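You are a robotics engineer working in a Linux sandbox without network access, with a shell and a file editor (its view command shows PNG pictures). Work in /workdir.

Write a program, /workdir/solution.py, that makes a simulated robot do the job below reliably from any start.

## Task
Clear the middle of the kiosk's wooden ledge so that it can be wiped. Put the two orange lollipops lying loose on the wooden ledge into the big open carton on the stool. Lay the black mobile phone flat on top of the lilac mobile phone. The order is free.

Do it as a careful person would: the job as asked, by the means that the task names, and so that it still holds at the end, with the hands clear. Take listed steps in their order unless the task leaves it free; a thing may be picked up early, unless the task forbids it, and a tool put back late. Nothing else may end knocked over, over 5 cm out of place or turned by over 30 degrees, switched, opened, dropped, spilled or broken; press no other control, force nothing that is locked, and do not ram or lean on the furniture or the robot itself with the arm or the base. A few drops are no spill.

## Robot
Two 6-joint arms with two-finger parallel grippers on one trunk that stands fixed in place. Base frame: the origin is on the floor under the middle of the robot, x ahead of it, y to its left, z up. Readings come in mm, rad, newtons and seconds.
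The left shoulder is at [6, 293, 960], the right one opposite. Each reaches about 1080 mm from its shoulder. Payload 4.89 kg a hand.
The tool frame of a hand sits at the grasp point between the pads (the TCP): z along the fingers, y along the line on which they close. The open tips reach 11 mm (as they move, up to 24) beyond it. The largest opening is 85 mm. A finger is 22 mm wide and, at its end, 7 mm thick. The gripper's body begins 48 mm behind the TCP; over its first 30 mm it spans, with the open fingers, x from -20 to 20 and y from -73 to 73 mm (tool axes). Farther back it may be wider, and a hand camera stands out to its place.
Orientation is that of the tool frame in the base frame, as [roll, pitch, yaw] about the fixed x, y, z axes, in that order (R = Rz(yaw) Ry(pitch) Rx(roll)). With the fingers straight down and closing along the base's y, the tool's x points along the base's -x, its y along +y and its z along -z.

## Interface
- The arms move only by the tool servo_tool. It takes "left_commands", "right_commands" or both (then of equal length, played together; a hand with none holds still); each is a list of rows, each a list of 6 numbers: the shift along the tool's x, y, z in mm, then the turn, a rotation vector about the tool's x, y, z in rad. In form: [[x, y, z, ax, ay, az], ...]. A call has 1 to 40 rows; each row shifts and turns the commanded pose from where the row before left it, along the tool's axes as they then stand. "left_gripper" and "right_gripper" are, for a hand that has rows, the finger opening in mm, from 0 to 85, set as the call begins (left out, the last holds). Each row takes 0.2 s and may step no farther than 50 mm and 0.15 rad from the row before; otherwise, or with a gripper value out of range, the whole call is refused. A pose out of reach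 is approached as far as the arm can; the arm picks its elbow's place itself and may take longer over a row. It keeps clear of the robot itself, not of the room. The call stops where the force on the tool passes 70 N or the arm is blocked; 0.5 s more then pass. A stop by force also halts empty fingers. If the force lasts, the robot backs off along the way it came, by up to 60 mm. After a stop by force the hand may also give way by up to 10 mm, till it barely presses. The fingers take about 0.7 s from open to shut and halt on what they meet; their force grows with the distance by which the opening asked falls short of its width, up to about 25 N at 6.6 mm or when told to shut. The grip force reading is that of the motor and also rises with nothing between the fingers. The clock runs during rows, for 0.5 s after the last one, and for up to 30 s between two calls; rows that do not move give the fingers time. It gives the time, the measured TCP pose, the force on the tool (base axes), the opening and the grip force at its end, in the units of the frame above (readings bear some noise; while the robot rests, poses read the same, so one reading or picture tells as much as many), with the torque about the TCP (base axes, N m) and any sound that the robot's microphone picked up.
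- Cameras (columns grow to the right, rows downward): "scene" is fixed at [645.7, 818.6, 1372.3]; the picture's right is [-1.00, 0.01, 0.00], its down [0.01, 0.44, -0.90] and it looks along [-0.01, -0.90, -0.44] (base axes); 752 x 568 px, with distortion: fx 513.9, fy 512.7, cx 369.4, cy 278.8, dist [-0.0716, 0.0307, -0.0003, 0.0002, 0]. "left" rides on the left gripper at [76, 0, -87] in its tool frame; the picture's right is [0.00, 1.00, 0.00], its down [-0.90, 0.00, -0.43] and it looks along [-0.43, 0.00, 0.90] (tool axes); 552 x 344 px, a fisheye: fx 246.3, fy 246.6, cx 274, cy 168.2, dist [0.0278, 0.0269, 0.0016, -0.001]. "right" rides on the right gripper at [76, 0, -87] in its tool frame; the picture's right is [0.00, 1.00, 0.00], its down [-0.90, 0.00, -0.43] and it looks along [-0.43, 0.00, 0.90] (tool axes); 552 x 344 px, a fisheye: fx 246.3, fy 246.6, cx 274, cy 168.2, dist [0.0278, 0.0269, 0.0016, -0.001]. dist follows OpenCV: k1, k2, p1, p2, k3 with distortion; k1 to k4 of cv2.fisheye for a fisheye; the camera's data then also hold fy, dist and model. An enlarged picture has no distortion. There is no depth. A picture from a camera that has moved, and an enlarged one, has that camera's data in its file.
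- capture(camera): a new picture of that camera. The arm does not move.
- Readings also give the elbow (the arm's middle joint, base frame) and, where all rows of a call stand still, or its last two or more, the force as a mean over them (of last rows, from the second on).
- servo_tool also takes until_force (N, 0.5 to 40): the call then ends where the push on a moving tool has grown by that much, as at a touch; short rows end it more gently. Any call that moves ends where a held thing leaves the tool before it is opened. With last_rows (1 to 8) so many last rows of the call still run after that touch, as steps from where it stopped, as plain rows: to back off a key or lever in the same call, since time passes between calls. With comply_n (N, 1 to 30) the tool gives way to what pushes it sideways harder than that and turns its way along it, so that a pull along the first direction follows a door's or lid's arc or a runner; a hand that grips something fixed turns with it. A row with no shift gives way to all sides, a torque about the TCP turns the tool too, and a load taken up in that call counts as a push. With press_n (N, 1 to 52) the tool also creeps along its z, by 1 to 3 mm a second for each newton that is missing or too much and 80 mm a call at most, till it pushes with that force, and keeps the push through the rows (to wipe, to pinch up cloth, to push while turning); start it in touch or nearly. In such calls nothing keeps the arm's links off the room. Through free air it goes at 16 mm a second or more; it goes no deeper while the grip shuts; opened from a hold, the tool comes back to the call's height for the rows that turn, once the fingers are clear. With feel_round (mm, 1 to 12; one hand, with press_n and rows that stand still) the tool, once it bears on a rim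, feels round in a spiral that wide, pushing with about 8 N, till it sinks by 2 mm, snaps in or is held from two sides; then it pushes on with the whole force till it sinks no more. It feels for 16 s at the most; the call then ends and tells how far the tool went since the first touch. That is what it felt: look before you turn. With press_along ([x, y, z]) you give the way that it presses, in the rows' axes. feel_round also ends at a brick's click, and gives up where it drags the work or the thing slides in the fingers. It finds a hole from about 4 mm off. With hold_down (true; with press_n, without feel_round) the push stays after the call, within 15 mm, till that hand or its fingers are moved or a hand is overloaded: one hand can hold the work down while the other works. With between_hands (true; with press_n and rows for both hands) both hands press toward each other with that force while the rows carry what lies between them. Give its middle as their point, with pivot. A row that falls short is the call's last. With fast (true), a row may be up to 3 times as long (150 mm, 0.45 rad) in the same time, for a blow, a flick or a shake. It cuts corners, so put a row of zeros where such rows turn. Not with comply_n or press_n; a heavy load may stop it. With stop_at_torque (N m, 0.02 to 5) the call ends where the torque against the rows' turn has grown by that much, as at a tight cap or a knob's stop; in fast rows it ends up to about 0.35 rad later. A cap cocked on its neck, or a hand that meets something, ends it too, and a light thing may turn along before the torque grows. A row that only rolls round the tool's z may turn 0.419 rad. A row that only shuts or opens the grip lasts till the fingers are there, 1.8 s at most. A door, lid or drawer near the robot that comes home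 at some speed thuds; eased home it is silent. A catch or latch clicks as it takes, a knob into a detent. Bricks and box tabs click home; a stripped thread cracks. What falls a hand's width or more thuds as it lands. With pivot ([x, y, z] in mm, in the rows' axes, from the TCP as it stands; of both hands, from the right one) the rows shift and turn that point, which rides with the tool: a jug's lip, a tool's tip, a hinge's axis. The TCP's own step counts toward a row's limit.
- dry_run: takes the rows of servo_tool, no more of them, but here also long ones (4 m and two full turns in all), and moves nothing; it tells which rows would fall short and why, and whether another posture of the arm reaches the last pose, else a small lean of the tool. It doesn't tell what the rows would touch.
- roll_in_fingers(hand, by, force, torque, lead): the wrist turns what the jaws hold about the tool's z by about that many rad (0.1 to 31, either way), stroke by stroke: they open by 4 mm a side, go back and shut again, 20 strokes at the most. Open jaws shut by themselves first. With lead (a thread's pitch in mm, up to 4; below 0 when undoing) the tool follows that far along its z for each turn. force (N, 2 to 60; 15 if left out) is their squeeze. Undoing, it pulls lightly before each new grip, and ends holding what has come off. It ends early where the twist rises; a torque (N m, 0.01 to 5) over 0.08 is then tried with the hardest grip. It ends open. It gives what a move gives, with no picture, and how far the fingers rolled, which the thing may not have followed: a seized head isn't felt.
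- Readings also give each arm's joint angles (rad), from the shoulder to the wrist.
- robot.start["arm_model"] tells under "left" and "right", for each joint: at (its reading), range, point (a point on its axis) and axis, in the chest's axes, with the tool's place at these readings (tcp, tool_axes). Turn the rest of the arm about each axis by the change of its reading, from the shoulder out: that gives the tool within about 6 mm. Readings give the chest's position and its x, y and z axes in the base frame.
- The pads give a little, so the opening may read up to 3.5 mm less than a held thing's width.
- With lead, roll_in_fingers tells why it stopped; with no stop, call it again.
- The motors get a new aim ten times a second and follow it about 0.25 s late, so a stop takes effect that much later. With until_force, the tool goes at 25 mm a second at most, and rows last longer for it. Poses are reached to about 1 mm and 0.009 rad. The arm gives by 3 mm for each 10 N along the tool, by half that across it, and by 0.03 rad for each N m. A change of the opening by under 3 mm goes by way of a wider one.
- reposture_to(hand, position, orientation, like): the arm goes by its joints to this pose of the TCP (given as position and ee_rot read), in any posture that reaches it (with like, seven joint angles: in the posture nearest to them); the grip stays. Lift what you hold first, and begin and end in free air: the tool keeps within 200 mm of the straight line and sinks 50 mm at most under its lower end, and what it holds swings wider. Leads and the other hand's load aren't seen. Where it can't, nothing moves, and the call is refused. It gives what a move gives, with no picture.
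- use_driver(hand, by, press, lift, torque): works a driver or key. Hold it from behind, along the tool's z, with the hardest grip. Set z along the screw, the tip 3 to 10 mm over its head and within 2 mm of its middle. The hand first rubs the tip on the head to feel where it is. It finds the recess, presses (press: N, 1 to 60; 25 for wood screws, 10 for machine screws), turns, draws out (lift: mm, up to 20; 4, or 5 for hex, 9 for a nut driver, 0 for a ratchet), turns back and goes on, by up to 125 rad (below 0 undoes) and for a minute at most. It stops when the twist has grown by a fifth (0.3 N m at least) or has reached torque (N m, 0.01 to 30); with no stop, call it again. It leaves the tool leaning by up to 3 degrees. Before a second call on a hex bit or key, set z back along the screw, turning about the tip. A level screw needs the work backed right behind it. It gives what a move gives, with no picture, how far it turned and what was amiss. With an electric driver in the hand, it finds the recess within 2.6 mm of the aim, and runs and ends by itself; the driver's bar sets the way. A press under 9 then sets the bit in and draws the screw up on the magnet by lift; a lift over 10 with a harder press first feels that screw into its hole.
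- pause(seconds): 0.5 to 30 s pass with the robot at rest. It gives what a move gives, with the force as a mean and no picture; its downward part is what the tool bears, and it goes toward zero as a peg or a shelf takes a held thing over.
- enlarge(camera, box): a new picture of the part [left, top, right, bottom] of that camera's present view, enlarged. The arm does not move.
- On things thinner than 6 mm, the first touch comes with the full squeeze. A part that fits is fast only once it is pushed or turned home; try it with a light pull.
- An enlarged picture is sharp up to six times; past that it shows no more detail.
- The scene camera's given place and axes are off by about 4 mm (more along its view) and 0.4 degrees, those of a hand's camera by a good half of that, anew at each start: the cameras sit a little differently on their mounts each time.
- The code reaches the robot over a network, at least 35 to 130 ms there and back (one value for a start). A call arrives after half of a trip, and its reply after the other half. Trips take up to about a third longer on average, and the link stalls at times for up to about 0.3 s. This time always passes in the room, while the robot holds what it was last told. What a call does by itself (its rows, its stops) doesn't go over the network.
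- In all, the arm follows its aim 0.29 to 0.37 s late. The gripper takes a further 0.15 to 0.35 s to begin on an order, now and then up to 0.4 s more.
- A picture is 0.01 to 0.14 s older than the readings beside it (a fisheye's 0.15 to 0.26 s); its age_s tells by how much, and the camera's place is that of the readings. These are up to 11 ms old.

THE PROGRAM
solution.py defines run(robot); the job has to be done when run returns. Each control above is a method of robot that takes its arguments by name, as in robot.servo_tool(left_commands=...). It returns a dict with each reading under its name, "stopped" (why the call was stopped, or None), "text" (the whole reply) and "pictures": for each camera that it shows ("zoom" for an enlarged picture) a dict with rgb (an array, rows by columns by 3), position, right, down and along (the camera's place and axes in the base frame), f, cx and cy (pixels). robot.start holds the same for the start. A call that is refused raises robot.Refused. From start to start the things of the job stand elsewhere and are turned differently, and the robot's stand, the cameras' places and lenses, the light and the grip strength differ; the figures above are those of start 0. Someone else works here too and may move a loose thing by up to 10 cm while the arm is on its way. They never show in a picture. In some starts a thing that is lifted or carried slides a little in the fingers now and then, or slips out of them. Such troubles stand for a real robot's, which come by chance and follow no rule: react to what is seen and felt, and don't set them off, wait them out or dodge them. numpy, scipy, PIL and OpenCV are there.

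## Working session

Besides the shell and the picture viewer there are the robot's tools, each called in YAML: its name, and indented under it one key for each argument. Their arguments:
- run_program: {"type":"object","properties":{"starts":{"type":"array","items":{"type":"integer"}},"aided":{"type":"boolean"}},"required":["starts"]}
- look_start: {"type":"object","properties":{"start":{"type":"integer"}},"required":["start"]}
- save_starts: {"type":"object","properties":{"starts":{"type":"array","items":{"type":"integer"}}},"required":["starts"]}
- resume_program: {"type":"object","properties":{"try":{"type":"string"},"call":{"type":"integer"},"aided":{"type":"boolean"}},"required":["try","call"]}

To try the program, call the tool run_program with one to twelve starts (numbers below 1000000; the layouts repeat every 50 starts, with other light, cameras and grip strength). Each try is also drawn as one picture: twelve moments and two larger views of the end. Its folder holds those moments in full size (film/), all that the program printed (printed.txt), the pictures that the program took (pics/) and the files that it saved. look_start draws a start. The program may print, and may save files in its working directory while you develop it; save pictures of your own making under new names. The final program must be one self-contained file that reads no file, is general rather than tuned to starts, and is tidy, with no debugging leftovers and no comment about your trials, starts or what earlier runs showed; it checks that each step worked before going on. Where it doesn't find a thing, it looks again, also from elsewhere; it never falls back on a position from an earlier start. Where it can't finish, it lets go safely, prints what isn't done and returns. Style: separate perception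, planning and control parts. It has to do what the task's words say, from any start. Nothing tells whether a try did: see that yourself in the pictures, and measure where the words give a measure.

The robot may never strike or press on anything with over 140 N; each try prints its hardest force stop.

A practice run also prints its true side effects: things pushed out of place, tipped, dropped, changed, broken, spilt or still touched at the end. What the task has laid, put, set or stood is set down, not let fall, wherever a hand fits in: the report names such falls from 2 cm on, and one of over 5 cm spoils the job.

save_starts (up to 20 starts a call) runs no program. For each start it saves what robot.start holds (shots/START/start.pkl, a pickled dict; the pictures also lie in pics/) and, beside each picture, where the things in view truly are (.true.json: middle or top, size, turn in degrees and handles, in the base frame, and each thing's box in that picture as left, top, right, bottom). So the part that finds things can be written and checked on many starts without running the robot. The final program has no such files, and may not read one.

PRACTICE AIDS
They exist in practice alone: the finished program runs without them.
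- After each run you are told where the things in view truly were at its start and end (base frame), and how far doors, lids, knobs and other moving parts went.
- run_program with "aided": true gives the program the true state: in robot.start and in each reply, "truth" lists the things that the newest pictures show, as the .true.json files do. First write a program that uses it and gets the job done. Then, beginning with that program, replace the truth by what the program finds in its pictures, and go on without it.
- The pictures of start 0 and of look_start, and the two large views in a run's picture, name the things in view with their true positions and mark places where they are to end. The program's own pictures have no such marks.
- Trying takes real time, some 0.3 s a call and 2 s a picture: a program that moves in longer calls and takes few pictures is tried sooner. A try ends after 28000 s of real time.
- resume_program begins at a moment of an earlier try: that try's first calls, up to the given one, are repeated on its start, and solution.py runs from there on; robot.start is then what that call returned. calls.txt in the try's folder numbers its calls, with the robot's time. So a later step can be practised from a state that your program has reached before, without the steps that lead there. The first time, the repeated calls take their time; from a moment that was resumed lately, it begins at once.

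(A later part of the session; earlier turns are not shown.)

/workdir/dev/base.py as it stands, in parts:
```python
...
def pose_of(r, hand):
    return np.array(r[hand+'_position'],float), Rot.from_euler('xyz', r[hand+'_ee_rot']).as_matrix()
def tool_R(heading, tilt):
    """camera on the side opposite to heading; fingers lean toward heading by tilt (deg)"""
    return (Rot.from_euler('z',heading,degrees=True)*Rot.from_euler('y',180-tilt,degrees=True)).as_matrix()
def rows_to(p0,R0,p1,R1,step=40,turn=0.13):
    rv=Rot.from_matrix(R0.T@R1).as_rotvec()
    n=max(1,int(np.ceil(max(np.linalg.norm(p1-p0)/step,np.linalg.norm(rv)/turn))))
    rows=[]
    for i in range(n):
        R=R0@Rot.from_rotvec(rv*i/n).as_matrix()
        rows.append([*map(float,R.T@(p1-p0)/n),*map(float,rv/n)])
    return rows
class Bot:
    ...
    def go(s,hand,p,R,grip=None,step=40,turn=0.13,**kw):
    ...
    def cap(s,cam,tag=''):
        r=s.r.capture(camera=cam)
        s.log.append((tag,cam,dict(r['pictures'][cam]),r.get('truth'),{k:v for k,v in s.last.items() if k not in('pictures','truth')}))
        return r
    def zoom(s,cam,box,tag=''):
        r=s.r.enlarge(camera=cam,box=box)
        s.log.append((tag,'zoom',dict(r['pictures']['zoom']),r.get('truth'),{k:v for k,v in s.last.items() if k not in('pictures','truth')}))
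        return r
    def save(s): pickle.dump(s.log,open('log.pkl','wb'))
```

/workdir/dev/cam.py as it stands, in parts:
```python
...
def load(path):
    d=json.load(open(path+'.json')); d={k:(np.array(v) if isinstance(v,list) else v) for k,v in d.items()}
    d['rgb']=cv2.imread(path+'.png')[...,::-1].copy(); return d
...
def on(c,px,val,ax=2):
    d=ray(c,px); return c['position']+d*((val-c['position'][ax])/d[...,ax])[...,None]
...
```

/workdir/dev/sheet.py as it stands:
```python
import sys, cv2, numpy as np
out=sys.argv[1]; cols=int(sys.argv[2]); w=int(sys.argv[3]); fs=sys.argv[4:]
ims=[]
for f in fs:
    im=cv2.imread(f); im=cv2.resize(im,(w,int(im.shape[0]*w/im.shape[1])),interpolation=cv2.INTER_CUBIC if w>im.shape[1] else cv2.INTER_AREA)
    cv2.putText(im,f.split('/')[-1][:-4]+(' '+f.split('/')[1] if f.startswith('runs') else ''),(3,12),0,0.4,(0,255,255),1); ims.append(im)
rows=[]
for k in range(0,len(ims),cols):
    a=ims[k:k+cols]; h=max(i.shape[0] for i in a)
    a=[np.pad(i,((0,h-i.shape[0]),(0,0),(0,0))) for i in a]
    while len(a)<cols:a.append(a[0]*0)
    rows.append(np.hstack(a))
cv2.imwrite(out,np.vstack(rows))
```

View /workdir/dev/a.jpg

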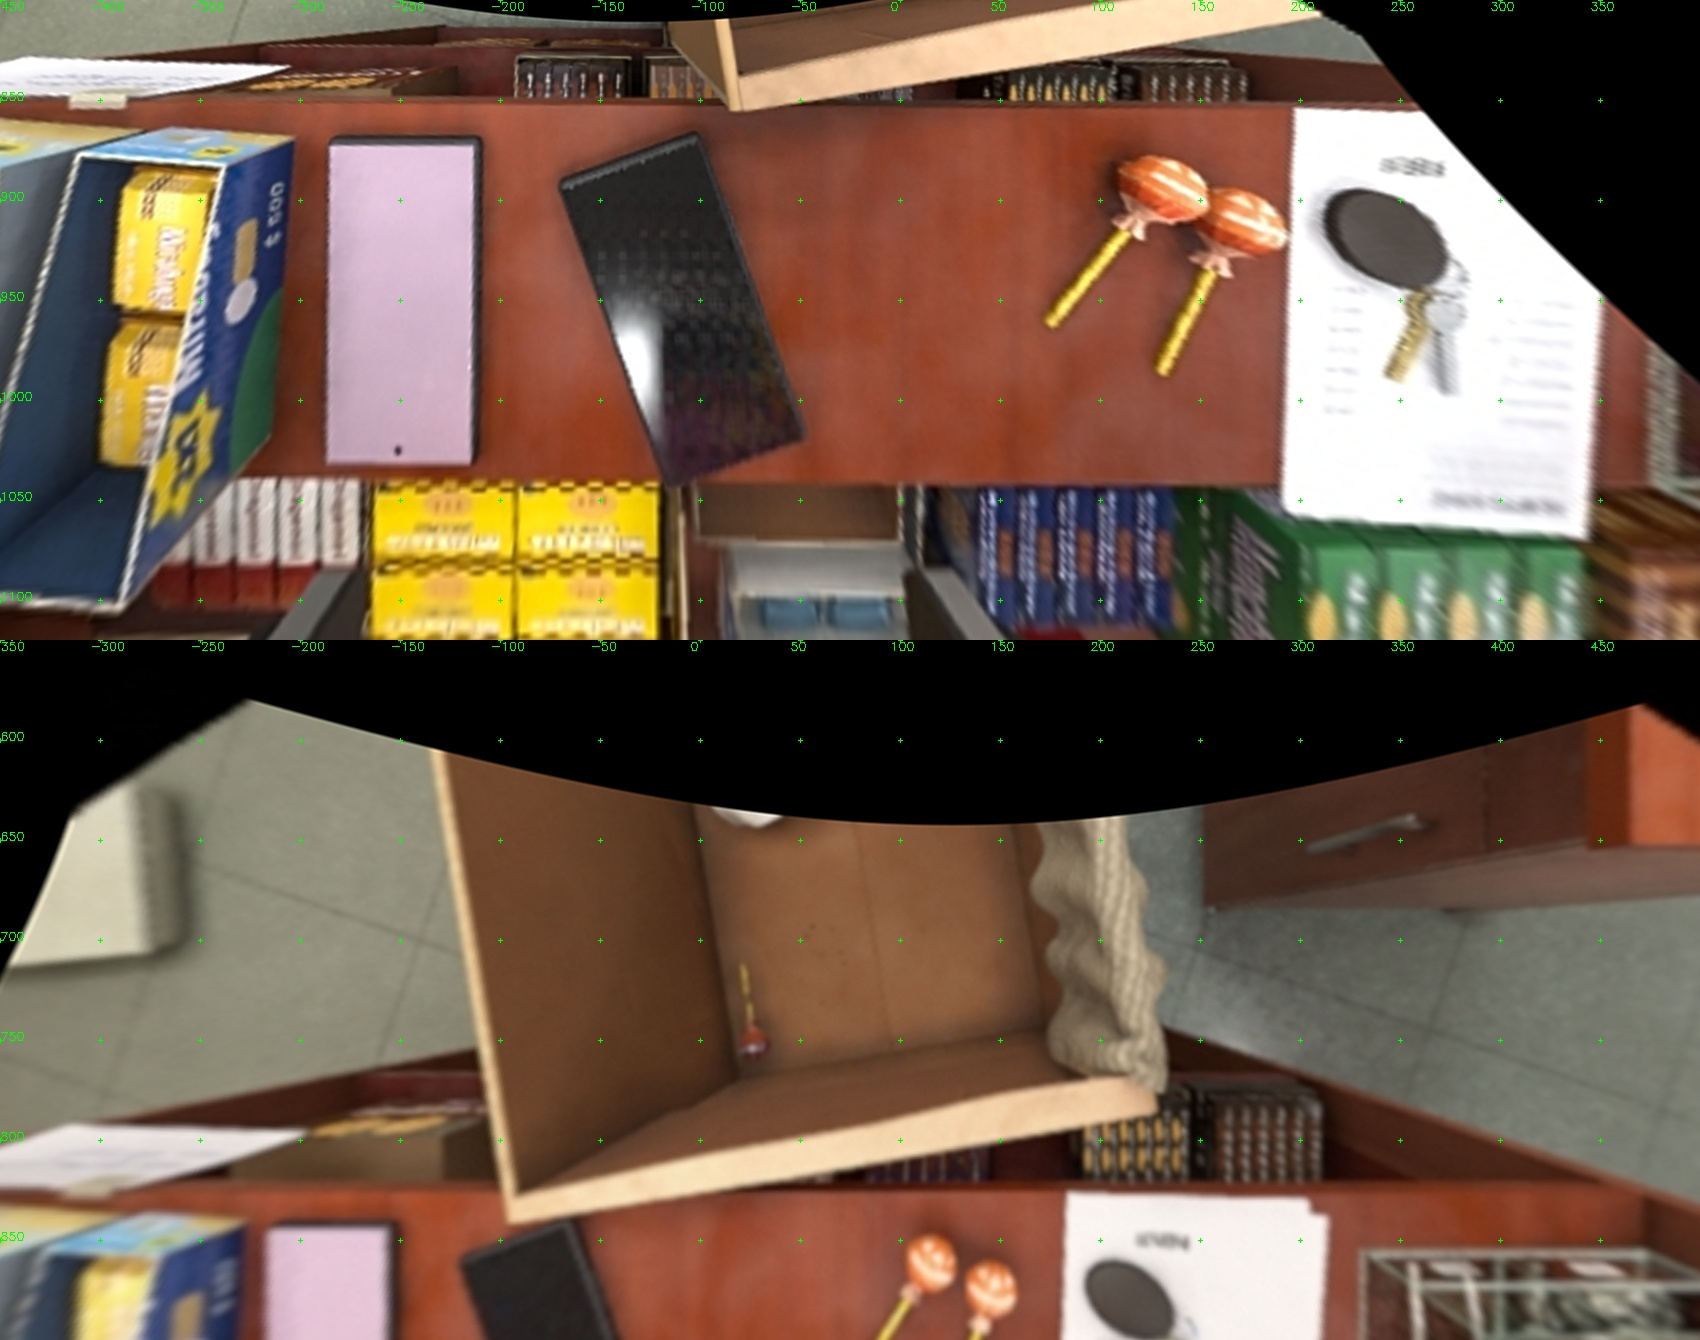

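```bash
cd /workdir; cat >> dev/base.py <<'E'

M=np.diag([1.,-1,1])
def ik(hand,p,R):
    p=np.array(p,float)
    if hand=='left': p=M@p; R=M@R@M
    z=R[:,2]; rel=p-242*z-[60,-420,960]
    q1=np.arctan2(rel[1],rel[0])-np.arcsin(134/np.hypot(*rel[:2]))
    e=np.array([np.cos(q1),np.sin(q1),0]); n=np.array([-e[1],e[0],0])
    u=np.cross(z,n); u/=np.linalg.norm(u); q5=np.arccos(z@n)
    q6=np.arctan2(R[:,0]@np.cross(z,-u),R[:,0]@-u)
    w=rel-100*u; r,h=w@e,w[2]; d=np.hypot(r,h)
    if d>817: raise ValueError('reach %.0f'%d)
    q3=np.arccos((d*d-425**2-392**2)/(2*425*392)); q2=np.arctan2(r,h)-np.arctan2(392*np.sin(q3),425+392*np.cos(q3))
    return np.array([q1,q2,q3,q2+q3-np.arctan2(-u[2],u@e),q5,q6])
def fk(hand,q):
    e=np.array([np.cos(q[0]),np.sin(q[0]),0]); n=np.array([-e[1],e[0],0]); k=np.array([0,0,1.])
    f=q[1]+q[2]-q[3]; u=np.cos(f)*e-np.sin(f)*k
    w=np.array([60,-420,960])+425*(np.sin(q[1])*e+np.cos(q[1])*k)+392*(np.sin(q[1]+q[2])*e+np.cos(q[1]+q[2])*k)+134*n+100*u
    z=np.cos(q[4])*n+np.sin(q[4])*np.cross(n,u); x=-u*np.cos(q[5])+np.cross(z,-u)*np.sin(q[5])
    p=w+242*z; R=np.array([x,np.cross(z,x),z]).T
    if hand=='left': p=M@p; R=M@R@M
    return p,R
FLIP=np.diag([-1.,-1,1])
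def jgo(s,hand,p,R,grip=None):
    p0,R0=pose_of(s.last,hand); a=ik(hand,p0,R0); b=ik(hand,p,R)
    n=int(np.ceil(max(np.abs(b-a).sum()/0.14,np.linalg.norm(np.array(p)-p0)/30)))
    P=[fk(hand,a+(b-a)*t) for t in np.linspace(0,1,n+1)]
    rows=[r for i in range(n) for r in rows_to(*P[i],*P[i+1],49,0.149)]
    for i in range(0,len(rows),40):
        arg={hand+'_commands':rows[i:i+40]}
        if grip is not None: arg[hand+'_gripper']=grip
        s.last=s.r.servo_tool(**arg)
    q,Q=pose_of(s.last,hand)
    print('jgo err',np.round(q-p,1),'ik',b.round(3),'q',s.last[hand+'_joint angles'],s.last['stopped'],s.last['clock'])
Bot.jgo=jgo
def phones(r): return [(t['centre'],t['yaw'],t['tilt']) for t in r['truth'] if t['name']=='mobile phone']
E
cat dev/base.py > solution.py; cat >> solution.py <<'E'
def run(robot):
    b=Bot(robot); H='right'
    R=tool_R(5,45)@FLIP
    b.jgo(H,[700,-200,1150],tool_R(-10,10)@FLIP)
    b.jgo(H,[980,-35,1030],R)
    b.go(H,[1015,-35,960],R)
    print(phones(b.cap(H)))
    r=b.go(H,[1015,-35,940],R,step=2,until_force=4); print(r['text'])
    p,_=pose_of(r,H)
    def drag(dp,head,n=8,f=8):
        p0,R0=pose_of(b.last,H); R1=tool_R(head,45)@FLIP
        r=b.go(H,p0+dp,R1,step=5,turn=0.04,press_n=f,press_along=[float(v) for v in R0.T@[0,0,-1]])
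        print('   ',r['right_torque'],phones(b.cap(H)))
        return r
    r=drag([-20,0,0],5); print(r['text'])
    drag([-20,0,0],5)
    drag([0,0,0],-10)
    drag([-20,0,0],-20)
    b.cap('scene')
    p,R=pose_of(b.last,H); b.go(H,p+[0,0,40],R); print(phones(b.cap(H)))
    b.save()
E
```

```text
(no output)
```

run_program:
  starts: [1]
  aided: true

```text
start 1: the program ran to its end; ended at 24 s after 16 calls; force stops 0; side effects: none; picture: runs/004_start1/film.png
truly, at the start (base frame, mm): lollipop middle [984.0, 191.0, 939.0], turned -15.0 degrees; big carton top [684.0, 86.0, 684.0], turned -80.0 degrees; lollipop middle [965.0, 148.0, 939.0], turned -30.0 degrees; mobile phone middle [1036.0, -33.0, 934.0], turned 6.0 degrees; mobile phone middle [995.0, -195.0, 934.0], turned -90.0 degrees
truly, at the end (base frame, mm): lollipop middle [984.0, 191.0, 939.0], turned -15.0 degrees; big carton top [639.0, 103.0, 684.0], turned -79.0 degrees; lollipop middle [965.0, 148.0, 939.0], turned -30.0 degrees; mobile phone middle [979.0, -37.0, 934.0], turned -7.0 degrees; mobile phone middle [995.0, -195.0, 934.0], turned -90.0 degrees; alfajor pack middle [1128.0, -106.0, 875.0], turned -90.0 degrees; brown chocolate tray middle [1136.0, 18.0, 857.0], turned -90.0 degrees; yellow alfajor tray middle [1150.0, -144.0, 895.0], turned -180.0 degrees; chocolate wafer middle [957.0, -287.0, 957.0], turned -4.0 degrees; alfajor pack middle [1128.0, -184.0, 875.0], turned -90.0 degrees; alfajor pack middle [1172.0, -106.0, 875.0], turned -90.0 degrees; blue wafer carton middle [990.0, -289.0, 964.0], turned -94.0 degrees; chocolate tablet middle [1143.0, 113.0, 875.0], turned 0.0 degrees; chocolate wafer middle [1024.0, -291.0, 957.0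], turned -4.0 degrees; chocolate tablet middle [1143.0, 134.0, 875.0], turned 0.0 degrees; alfajor pack middle [1172.0, -184.0, 875.0], turned -90.0 degrees
ight_joint angles: [0.284, 1.206, 0.0, 0.511, 2.496, 1.705, -3.002]
right_elbow: [440.5, -301.7, 1111.4]
right joints allow a turn about the tool's z of: [5.934, 0.0]
chest position: [-0.0, 0.0, 959.9]
chest axes: [[1.0, 0.0, 0.0], [0.0, 1.0, 0.0], [0.0, 0.0, 1.0]]
stopped in row 7 (right hand): the force on the tool changed by as much as was asked; the commanded pose now lies on the row's line, as far along as the tool got
go right [994.6 -34.9 954.6] err [ 1.8 -0.6 -0.6] [ 0.0003  0.0004 -0.001 ] stop None t 16.8 F [4.8, -1.0, 8.8] w 85.2 q [0.291, 1.136, 0.0, 0.649, 2.56, 1.716, -2.995] []
    [-0.1, 0.12, 0.08] [([1018.0, -34.0, 934.0], 5.0, 0), ([995.0, -195.0, 934.0], -90.0, 0)]
clock: 16.8
left_position: [420.8, 218.2, 1275.8]
left_ee_rot: [3.142, 0.0, 3.141]
left_contact_force: [0.1, 0.4, 0.4]
left_torque: [0.01, -0.01, 0.04]
left_grip_width: 85.1
left_gripper_force: 0.1
left_joint angles: [0.18, -0.178, 0.0, 1.386, 1.208, 1.571, 0.18]
left_elbow: [-16.5, 426.7, 1374.8]
right_position: [996.4, -35.5, 954.0]
right_ee_rot: [3.142, -0.785, 0.086]
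right_contact_force: [4.8, -1.0, 8.8]
right_torque: [-0.1, 0.12, 0.08]
right_grip_width: 85.2
right_gripper_force: 0.4
right_joint angles: [0.291, 1.136, 0.0, 0.649, 2.56, 1.716, -2.995]
right_elbow: [424.9, -303.5, 1142.1]
right joints allow a turn about the tool's z of: [5.934, 0.0]
chest position: [-0.2, 0.0, 959.9]
chest axes: [[1.0, 0.0, 0.0002], [0.0, 1.0, 0.0], [-0.0002, 0.0, 1.0]]
go right [976.4 -35.5 954. ] err [-0.3 -0.2  0.4] [-0.0011  0.0083 -0.0027] stop None t 18.4 F [4.9, -0.2, 6.6] w 85.2 q [0.298, 1.072, 0.0, 0.771, 2.608, 1.717, -2.99] []
    [-0.1, 0.33, 0.07] [([1002.0, -34.0, 934.0], 5.0, 0), ([995.0, -195.0, 934.0], -90.0, 0)]
go right [976.1 -35.7 954.4] err [-0.7 -0.1  0. ] [-0.0004 -0.0005  0.0032] stop None t 20.8 F [3.4, -2.1, 9.5] w 85.2 q [0.347, 1.129, 0.0, 0.653, 2.498, 1.929, -2.758] []
    [-0.11, 0.55, 0.25] [([999.0, -34.0, 934.0], 3.0, 0), ([995.0, -195.0, 934.0], -90.0, 0)]
go right [955.4 -35.8 954.4] err [0.6 0.3 0. ] [ 0.0009 -0.001  -0.0018] stop None t 22.7 F [5.4, -1.8, 9.6] w 85.2 q [0.386, 1.126, 0.0, 0.646, 2.409, 2.066, -2.571] []
    [0.12, 0.95, 0.11] [([980.0, -37.0, 934.0], -7.0, 0), ([995.0, -195.0, 934.0], -90.0, 0)]
go right [956.  -35.5 994.4] err [-1.8  1.1 -6.3] [ 0.0002 -0.0075 -0.0032] stop None t 24.1 F [0.2, 0.6, 0.1] w 85.2 q [0.389, 1.098, 0.0, 0.614, 2.356, 2.072, -2.567] []
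[([979.0, -37.0, 934.0], -7.0, 0), ([995.0, -195.0, 934.0], -90.0, 0)]
```

```bash
cd /workdir; grep -E "^(go|jgo|\[|  )" runs/004_start1/printed.txt | cut -c1-250 | head -6; cat runs/004_start1/calls.txt | cut -c1-150; python3 -c "
import pickle
for e in pickle.load(open('runs/004_start1/log.pkl','rb')): print(e[1],[(t.get('top'),t.get('centre'),t['yaw']) for t in e[3] if t['name']=='big carton'])"
```

```text
jgo err [0.4 0.2 0.2] ik [ 0.152  0.325  1.223  1.713  1.627 -2.82 ] q [0.152, 0.326, 0.0, 1.218, 1.707, 1.627, -2.822] None 7.5
jgo err [ 0.8 -1.1  0.3] ik [ 0.298  1.031  0.661  2.466  1.719 -2.992] q [0.298, 1.033, 0.0, 0.658, 2.466, 1.726, -2.991] None 11.9
go right [1015  -35  960] err [ 0.1 -0.4 -0.3] [ 0.0048 -0.0012  0.0044] stop None t 13.2 F [-0.6, 0.5, -0.3] w 85.2 q [0.283, 1.201, 0.0, 0.506, 2.485, 1.703, -3.002] []
[([1036.0, -33.0, 934.0], 6.0, 0), ([995.0, -195.0, 934.0], -90.0, 0)]
go right [1015  -35  940] err [-0.4  0.1 14.6] [ 0.0041 -0.0012  0.0057] stop stopped in row 7 (right hand): the force on the tool changed by as much as was asked; the commanded pose now lies on the row's line, as far along as the tool got t 15.3 F [
go right [994.6 -34.9 954.6] err [ 1.8 -0.6 -0.6] [ 0.0003  0.0004 -0.001 ] stop None t 16.8 F [4.8, -1.0, 8.8] w 85.2 q [0.291, 1.136, 0.0, 0.649, 2.56, 1.716, -2.995] []
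1 7.5 s servo_tool
2 11.9 s servo_tool
3 13.2 s servo_tool
4 13.3 s capture
5 15.3 s servo_tool
6 16.8 s servo_tool
7 16.9 s capture
8 18.4 s servo_tool
9 18.6 s capture
10 20.8 s servo_tool
11 20.9 s capture
12 22.7 s servo_tool
13 22.8 s capture
14 23.1 s capture
15 24.1 s servo_tool
16 24.3 s capture
right [([684.0, 86.0, 684.0], None, -80.0)]
right [([680.0, 87.0, 684.0], None, -81.0)]
right [([664.0, 89.0, 684.0], None, -82.0)]
right [([659.0, 94.0, 684.0], None, -81.0)]
right [([639.0, 103.0, 684.0], None, -79.0)]
scene [([639.0, 103.0, 684.0], None, -79.0)]
right [([639.0, 103.0, 684.0], None, -79.0)]
```

View /workdir/runs/004_start1/film.png

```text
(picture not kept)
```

```bash
cd /workdir; cat dev/base.py > solution.py; cat >> solution.py <<'E'
def run(robot):
    b=Bot(robot); H='right'
    b.jgo('left',[560,300,1120],tool_R(-90,0)); b.cap('scene'); b.zoom('scene',[230,0,510,260])
    b.go('left',[560,300,1120],tool_R(-90,0),grip=77); b.zoom('scene',[230,0,510,260])
    b.jgo('left',[400,300,1250],tool_R(0,0))
    b.jgo(H,[860,-120,1060],tool_R(-35,20)); b.cap(H); b.zoom(H,[100,60,330,260])
    b.jgo(H,[860,-150,1040],tool_R(-75,20)); b.cap(H); b.zoom(H,[150,60,400,260])
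    b.jgo(H,[800,-100,1100],tool_R(0,10))
    R=tool_R(0,20)@FLIP
    b.jgo(H,[800,-100,1100],tool_R(0,10)@FLIP)
    b.jgo(H,[915,-103,1000],R)
    for w in (85,75,60,40,20,10,0,85):
        b.go(H,[918,-103,972],R,grip=w); robot.pause(seconds=1)
        r=b.go(H,[918,-103,945],R,step=1.5,until_force=3)
        r=robot.pause(seconds=0.5); print('TOUCH',w,r['right_grip_width'],r['right_position'],r['right_contact_force'])
    def drag(dp,head,f=15):
        p0,R0=pose_of(b.last,H); R1=tool_R(head,20)@FLIP
        r=b.go(H,p0+dp,R1,step=5,turn=0.04,press_n=f,press_along=[float(v) for v in R0.T@[0,0,-1]])
        print('DRAG',dp,head,r['right_position'],r['right_contact_force'],r['right_torque'],phones(b.cap(H))[0])
        return r
    drag([0,0,0],0)
    drag([0,20,0],0)
    drag([-15,0,0],0)
    drag([0,0,0],-15)
    drag([0,0,0],-30)
    drag([0,20,0],-15)
    drag([0,-20,0],10)
    drag([0,0,0],-15,25)
    drag([0,10,0],-40,25)
    b.cap('scene')
    p,R=pose_of(b.last,H); b.go(H,p+[0,0,40],R); print(phones(b.cap(H)))
    b.save()
E
```

```text
(no output)
```

run_program:
  starts: [5]
  aided: true

```text
start 5: the program ran to its end; ended at 116 s after 68 calls; force stops 0; side effects: none; picture: runs/005_start5/film.png
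truly, at the start (base frame, mm): lollipop middle [884.0, 141.0, 939.0], turned -15.0 degrees; big carton top [584.0, 36.0, 684.0], turned -80.0 degrees; lollipop middle [865.0, 97.0, 939.0], turned -30.0 degrees; mobile phone middle [918.0, -103.0, 934.0], turned 175.0 degrees; mobile phone middle [895.0, -245.0, 934.0], turned -90.0 degrees; beige rag middle [652.0, 229.0, 923.0], its own corners [[576.0, 265.0, 807.0], [565.0, 183.0, 904.0], [724.0, 199.0, 879.0], [739.0, 249.0, 844.0]], 24% lying open
truly, at the end (base frame, mm): lollipop middle [884.0, 141.0, 939.0], turned -15.0 degrees; big carton top [584.0, 36.0, 684.0], turned -80.0 degrees; lollipop middle [865.0, 97.0, 939.0], turned -30.0 degrees; mobile phone middle [895.0, -82.0, 934.0], turned 163.0 degrees; mobile phone middle [895.0, -245.0, 934.0], turned -90.0 degrees; alfajor pack middle [1028.0, -156.0, 875.0], turned -90.0 degrees; brown chocolate tray middle [1036.0, -32.0, 857.0], turned -90.0 degrees; alfajor pack middle [1072.0, -157.0, 875.0], turned -90.0 degrees; yellow alfajor tray middle [1050.0, -194.0, 895.0], turned 180.0 degrees; alfajor pack middle [1028.0, -234.0, 875.0], turned -90.0 degrees; chocolate tablet middle [1043.0, 62.0, 875.0], turned 0.0 degrees; chocolate tablet middle [1043.0, 84.0, 875.0], turned 0.0 degrees; alfajor pack middle [1072.0, -234.0, 875.0], turned -90.0 degrees; chocolate tablet middle [1043.0, 105.0, 875.0], turned 0.0 degrees; navy chocolate tray middle [1043.0, 105.0, 860.0], turned -90.0 degrees; blue wafer carton middle [890.0, -339.0, 964.0], turned -94.0 degrees
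-0.11, 0.08, 0.01] ([918.0, -85.0, 934.0], 175.0, 0)
go right [903.1 -83.5 952.4] err [1.8 1.5 0.1] [ 0.0015 -0.0039  0.0005] stop None t 96.7 F [4.9, 0.0, 14.8] w 85.9 q [0.255, 0.934, 0.0, 0.808, 2.084, 1.656, -2.902] []
DRAG [-15, 0, 0] 0 [904.9, -82.0, 952.5] [4.9, 0.0, 14.8] [-0.15, 0.03, 0.05] ([905.0, -83.0, 934.0], 175.0, 0)
go right [904.9 -82.  952.5] err [-1.4 -0.5 -0.2] [0.0037 0.0084 0.0143] stop None t 99.0 F [0.1, 0.6, 15.9] w 86.2 q [0.278, 0.965, 0.0, 0.735, 1.998, 1.737, -2.642] []
DRAG [0, 0, 0] -15 [903.5, -82.5, 952.3] [0.1, 0.6, 15.9] [-0.05, 0.09, 0.35] ([903.0, -83.0, 934.0], 162.0, 0)
go right [903.5 -82.5 952.3] err [-0.2 -0.7 -1. ] [-0.0065 -0.0008 -0.0053] stop None t 101.4 F [1.7, -2.7, 13.7] w 87.4 q [0.3, 1.019, 0.0, 0.623, 1.883, 1.831, -2.344] []
DRAG [0, 0, 0] -30 [903.3, -83.2, 951.3] [1.7, -2.7, 13.7] [-0.18, 0.17, 0.31] ([899.0, -79.0, 934.0], 155.0, 0)
go right [903.3 -63.2 951.3] err [-1.  -8.1  1.5] [-0.0042  0.0068 -0.1344] stop stopped in row 6 (right hand): the held thing left the tool; the commanded pose is now the measured one t 103.3 F [-1.4, 0.4, 2.9] w 85.4 q [0.304, 1.009, 0.0, 0.644, 1.915, 1.794, -2.471] []
DRAG [0, 20, 0] -15 [902.3, -71.3, 952.8] [-1.4, 0.4, 2.9] [0.15, -0.02, 0.0] ([902.0, -71.0, 934.0], 159.0, 0)
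go right [902.3 -91.3 952.8] err [ 0.8  1.8 -0.4] [ 0.0093 -0.0076 -0.0386] stop None t 107.3 F [2.2, 0.9, 15.7] w 86.1 q [0.232, 0.906, 0.0, 0.866, 2.129, 1.597, -3.049] []
DRAG [0, -20, 0] 10 [903.1, -89.5, 952.4] [2.2, 0.9, 15.7] [0.27, 0.09, -0.33] ([896.0, -89.0, 934.0], 180.0, 0)
go right [903.1 -89.5 952.4] err [-0.4 -0.3 -1.8] [-0.0042 -0.003   0.0366] stop None t 110.3 F [-1.2, -0.4, 24.7] w 88.1 q [0.269, 0.948, 0.0, 0.778, 2.039, 1.738, -2.676] []
DRAG [0, 0, 0] -15 [902.7, -89.8, 950.6] [-1.2, -0.4, 24.7] [0.26, 0.12, 0.53] ([896.0, -87.0, 934.0], 168.0, 0)
go right [902.7 -79.8 950.6] err [-0.5 -1.2 -1.8] [-0.0038  0.0007 -0.0011] stop None t 113.7 F [-2.2, -3.3, 25.0] w 88.1 q [0.312, 1.07, 0.0, 0.518, 1.778, 1.868, -2.159] []
DRAG [0, 10, 0] -40 [902.2, -81.0, 948.8] [-2.2, -3.3, 25.0] [0.0, 0.25, 0.45] ([895.0, -82.0, 934.0], 163.0, 0)
go right [902.2 -81.  988.8] err [  1.    0.4 -23.5] [-0.0009  0.0047 -0.0134] stop stopped in row 1 (right hand): the held thing left the tool; the commanded pose is now the measured one t 115.4 F [-0.5, 0.4, 0.8] w 85.3 q [0.314, 1.082, 0.0, 0.449, 1.709, 1.869, -2.143] []
[([895.0, -82.0, 934.0], 163.0, 0), ([895.0, -245.0, 934.0], -90.0, 0)]
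```

```bash
cd /workdir; grep -E "^(TOUCH|DRAG)" runs/005_start5/printed.txt | head -10| cut -c1-200; P=runs/005_start5/pics; python3 dev/sheet.py dev/a.jpg 4 480 $(ls $P/*zoom.png)
```

```text
TOUCH 85 85.4 [918.8, -104.5, 952.9] [-0.2, 0.3, 0.8]
TOUCH 75 75.4 [917.6, -103.1, 956.3] [0.8, 0.2, 1.3]
TOUCH 60 60.4 [918.5, -103.0, 960.2] [-1.0, 0.7, 1.1]
TOUCH 40 40.4 [918.3, -103.5, 963.7] [-0.3, 0.1, -0.1]
TOUCH 20 20.4 [918.3, -103.3, 965.3] [0.1, 0.5, 0.7]
TOUCH 10 10.4 [918.1, -102.6, 965.6] [0.2, -0.2, 0.8]
TOUCH 0 0.0 [917.7, -103.8, 965.1] [0.1, -0.5, 1.2]
TOUCH 85 85.2 [918.3, -102.8, 952.9] [0.3, -0.7, -0.5]
DRAG [0, 0, 0] 0 [918.2, -102.4, 952.7] [-0.8, -0.7, 9.0] [0.07, 0.08, 0.03] ([918.0, -103.0, 934.0], 175.0, 0)
DRAG [0, 20, 0] 0 [918.1, -83.5, 952.4] [-1.3, -3.0, 15.3] [-0.11, 0.08, 0.01] ([918.0, -85.0, 934.0], 175.0, 0)
```

View /workdir/dev/a.jpg

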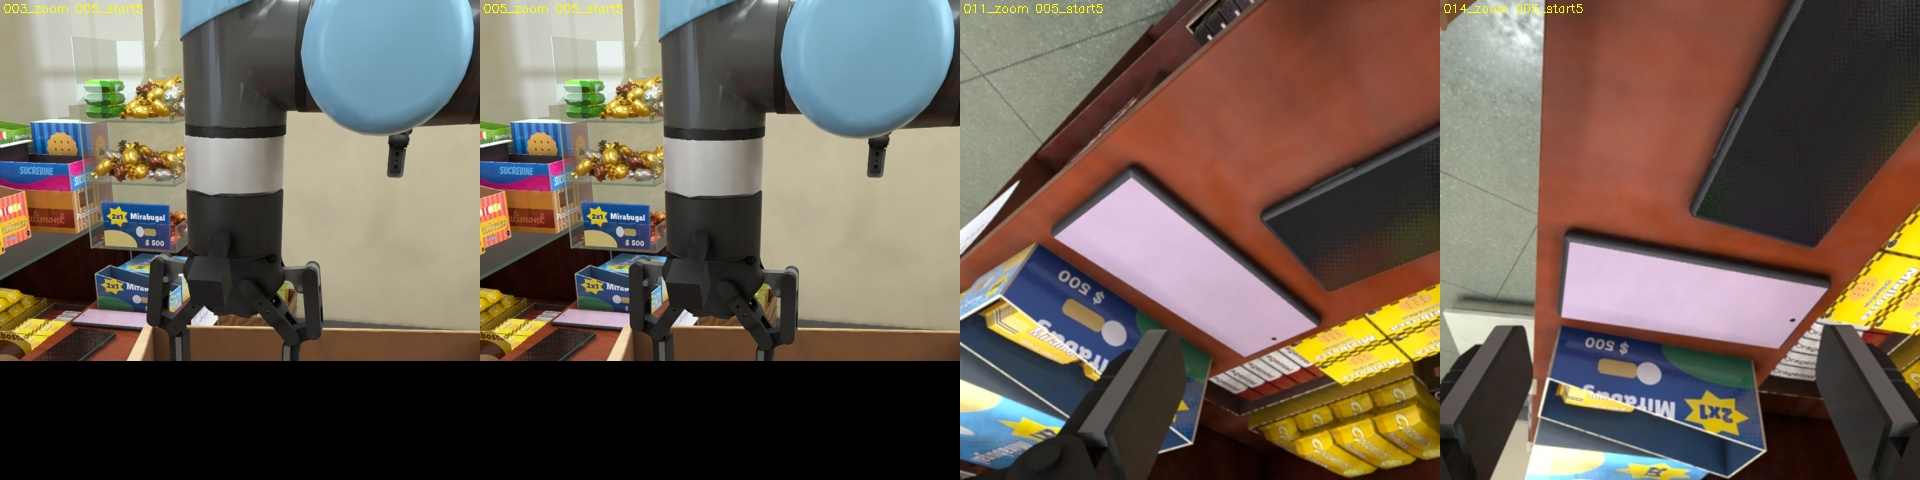

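```bash
cd /workdir; cat > dev/t2.py <<'E'
import sys; sys.path.insert(0,'dev')
from cam import *
P='runs/005_start5/pics/'
a=load(P+'011_zoom');b=load(P+'014_zoom'); k=a['rgb'].shape[1]/480
print(on(b,np.array([1560-1440,326])*k,930),on(b,np.array([1760-1440,359])*k,930))
print(on(b,np.array([1547-1440,377])*k,-303,1),on(b,np.array([1766-1440,451])*k,-313,1))
# tower from scene pictures
s0=load('shots/0/pics/000_scene'); s3=load('shots/3/pics/000_scene')
for y in (-380,-395,-410): print([on(s0,p,y,1).round() for p in [(172,17),(262,15),(195,183),(265,183)]])
z=load(P+'003_zoom'); k=z['rgb'].shape[1]/480
for y in (-380,-395,-410): print([on(z,np.array(p)*k,y,1).round()+[50,0,0] for p in [(71,37),(93,245),(172,251)]])
ims=[cv2.resize(load(f'shots/{s}/pics/000_scene')['rgb'][...,::-1],None,fx=1.2,fy=1.2) for s in (13,17)]
cv2.imwrite('dev/a.jpg',np.hstack(ims))
E
python3 dev/t2.py
```

```text
[ 816.46023595 -307.80870564  930.        ] [ 971.45870137 -313.69907004  930.        ]
[ 816.19702572 -303.          971.65381983] [ 964.58559194 -313.         1000.10857819]
[array([1044., -380., 1404.]), array([ 854., -380., 1405.]), array([1045., -380., 1043.]), array([ 877., -380., 1042.])]
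[array([1049., -395., 1405.]), array([ 856., -395., 1406.]), array([1050., -395., 1039.]), array([ 880., -395., 1037.])]
[array([1054., -410., 1405.]), array([ 859., -410., 1406.]), array([1055., -410., 1035.]), array([ 883., -410., 1033.])]
[array([1039., -380., 1403.]), array([1037., -380., 1045.]), array([ 876., -380., 1041.])]
[array([1046., -395., 1404.]), array([1044., -395., 1041.]), array([ 881., -395., 1037.])]
[array([1053., -410., 1405.]), array([1051., -410., 1037.]), array([ 886., -410., 1034.])]
```

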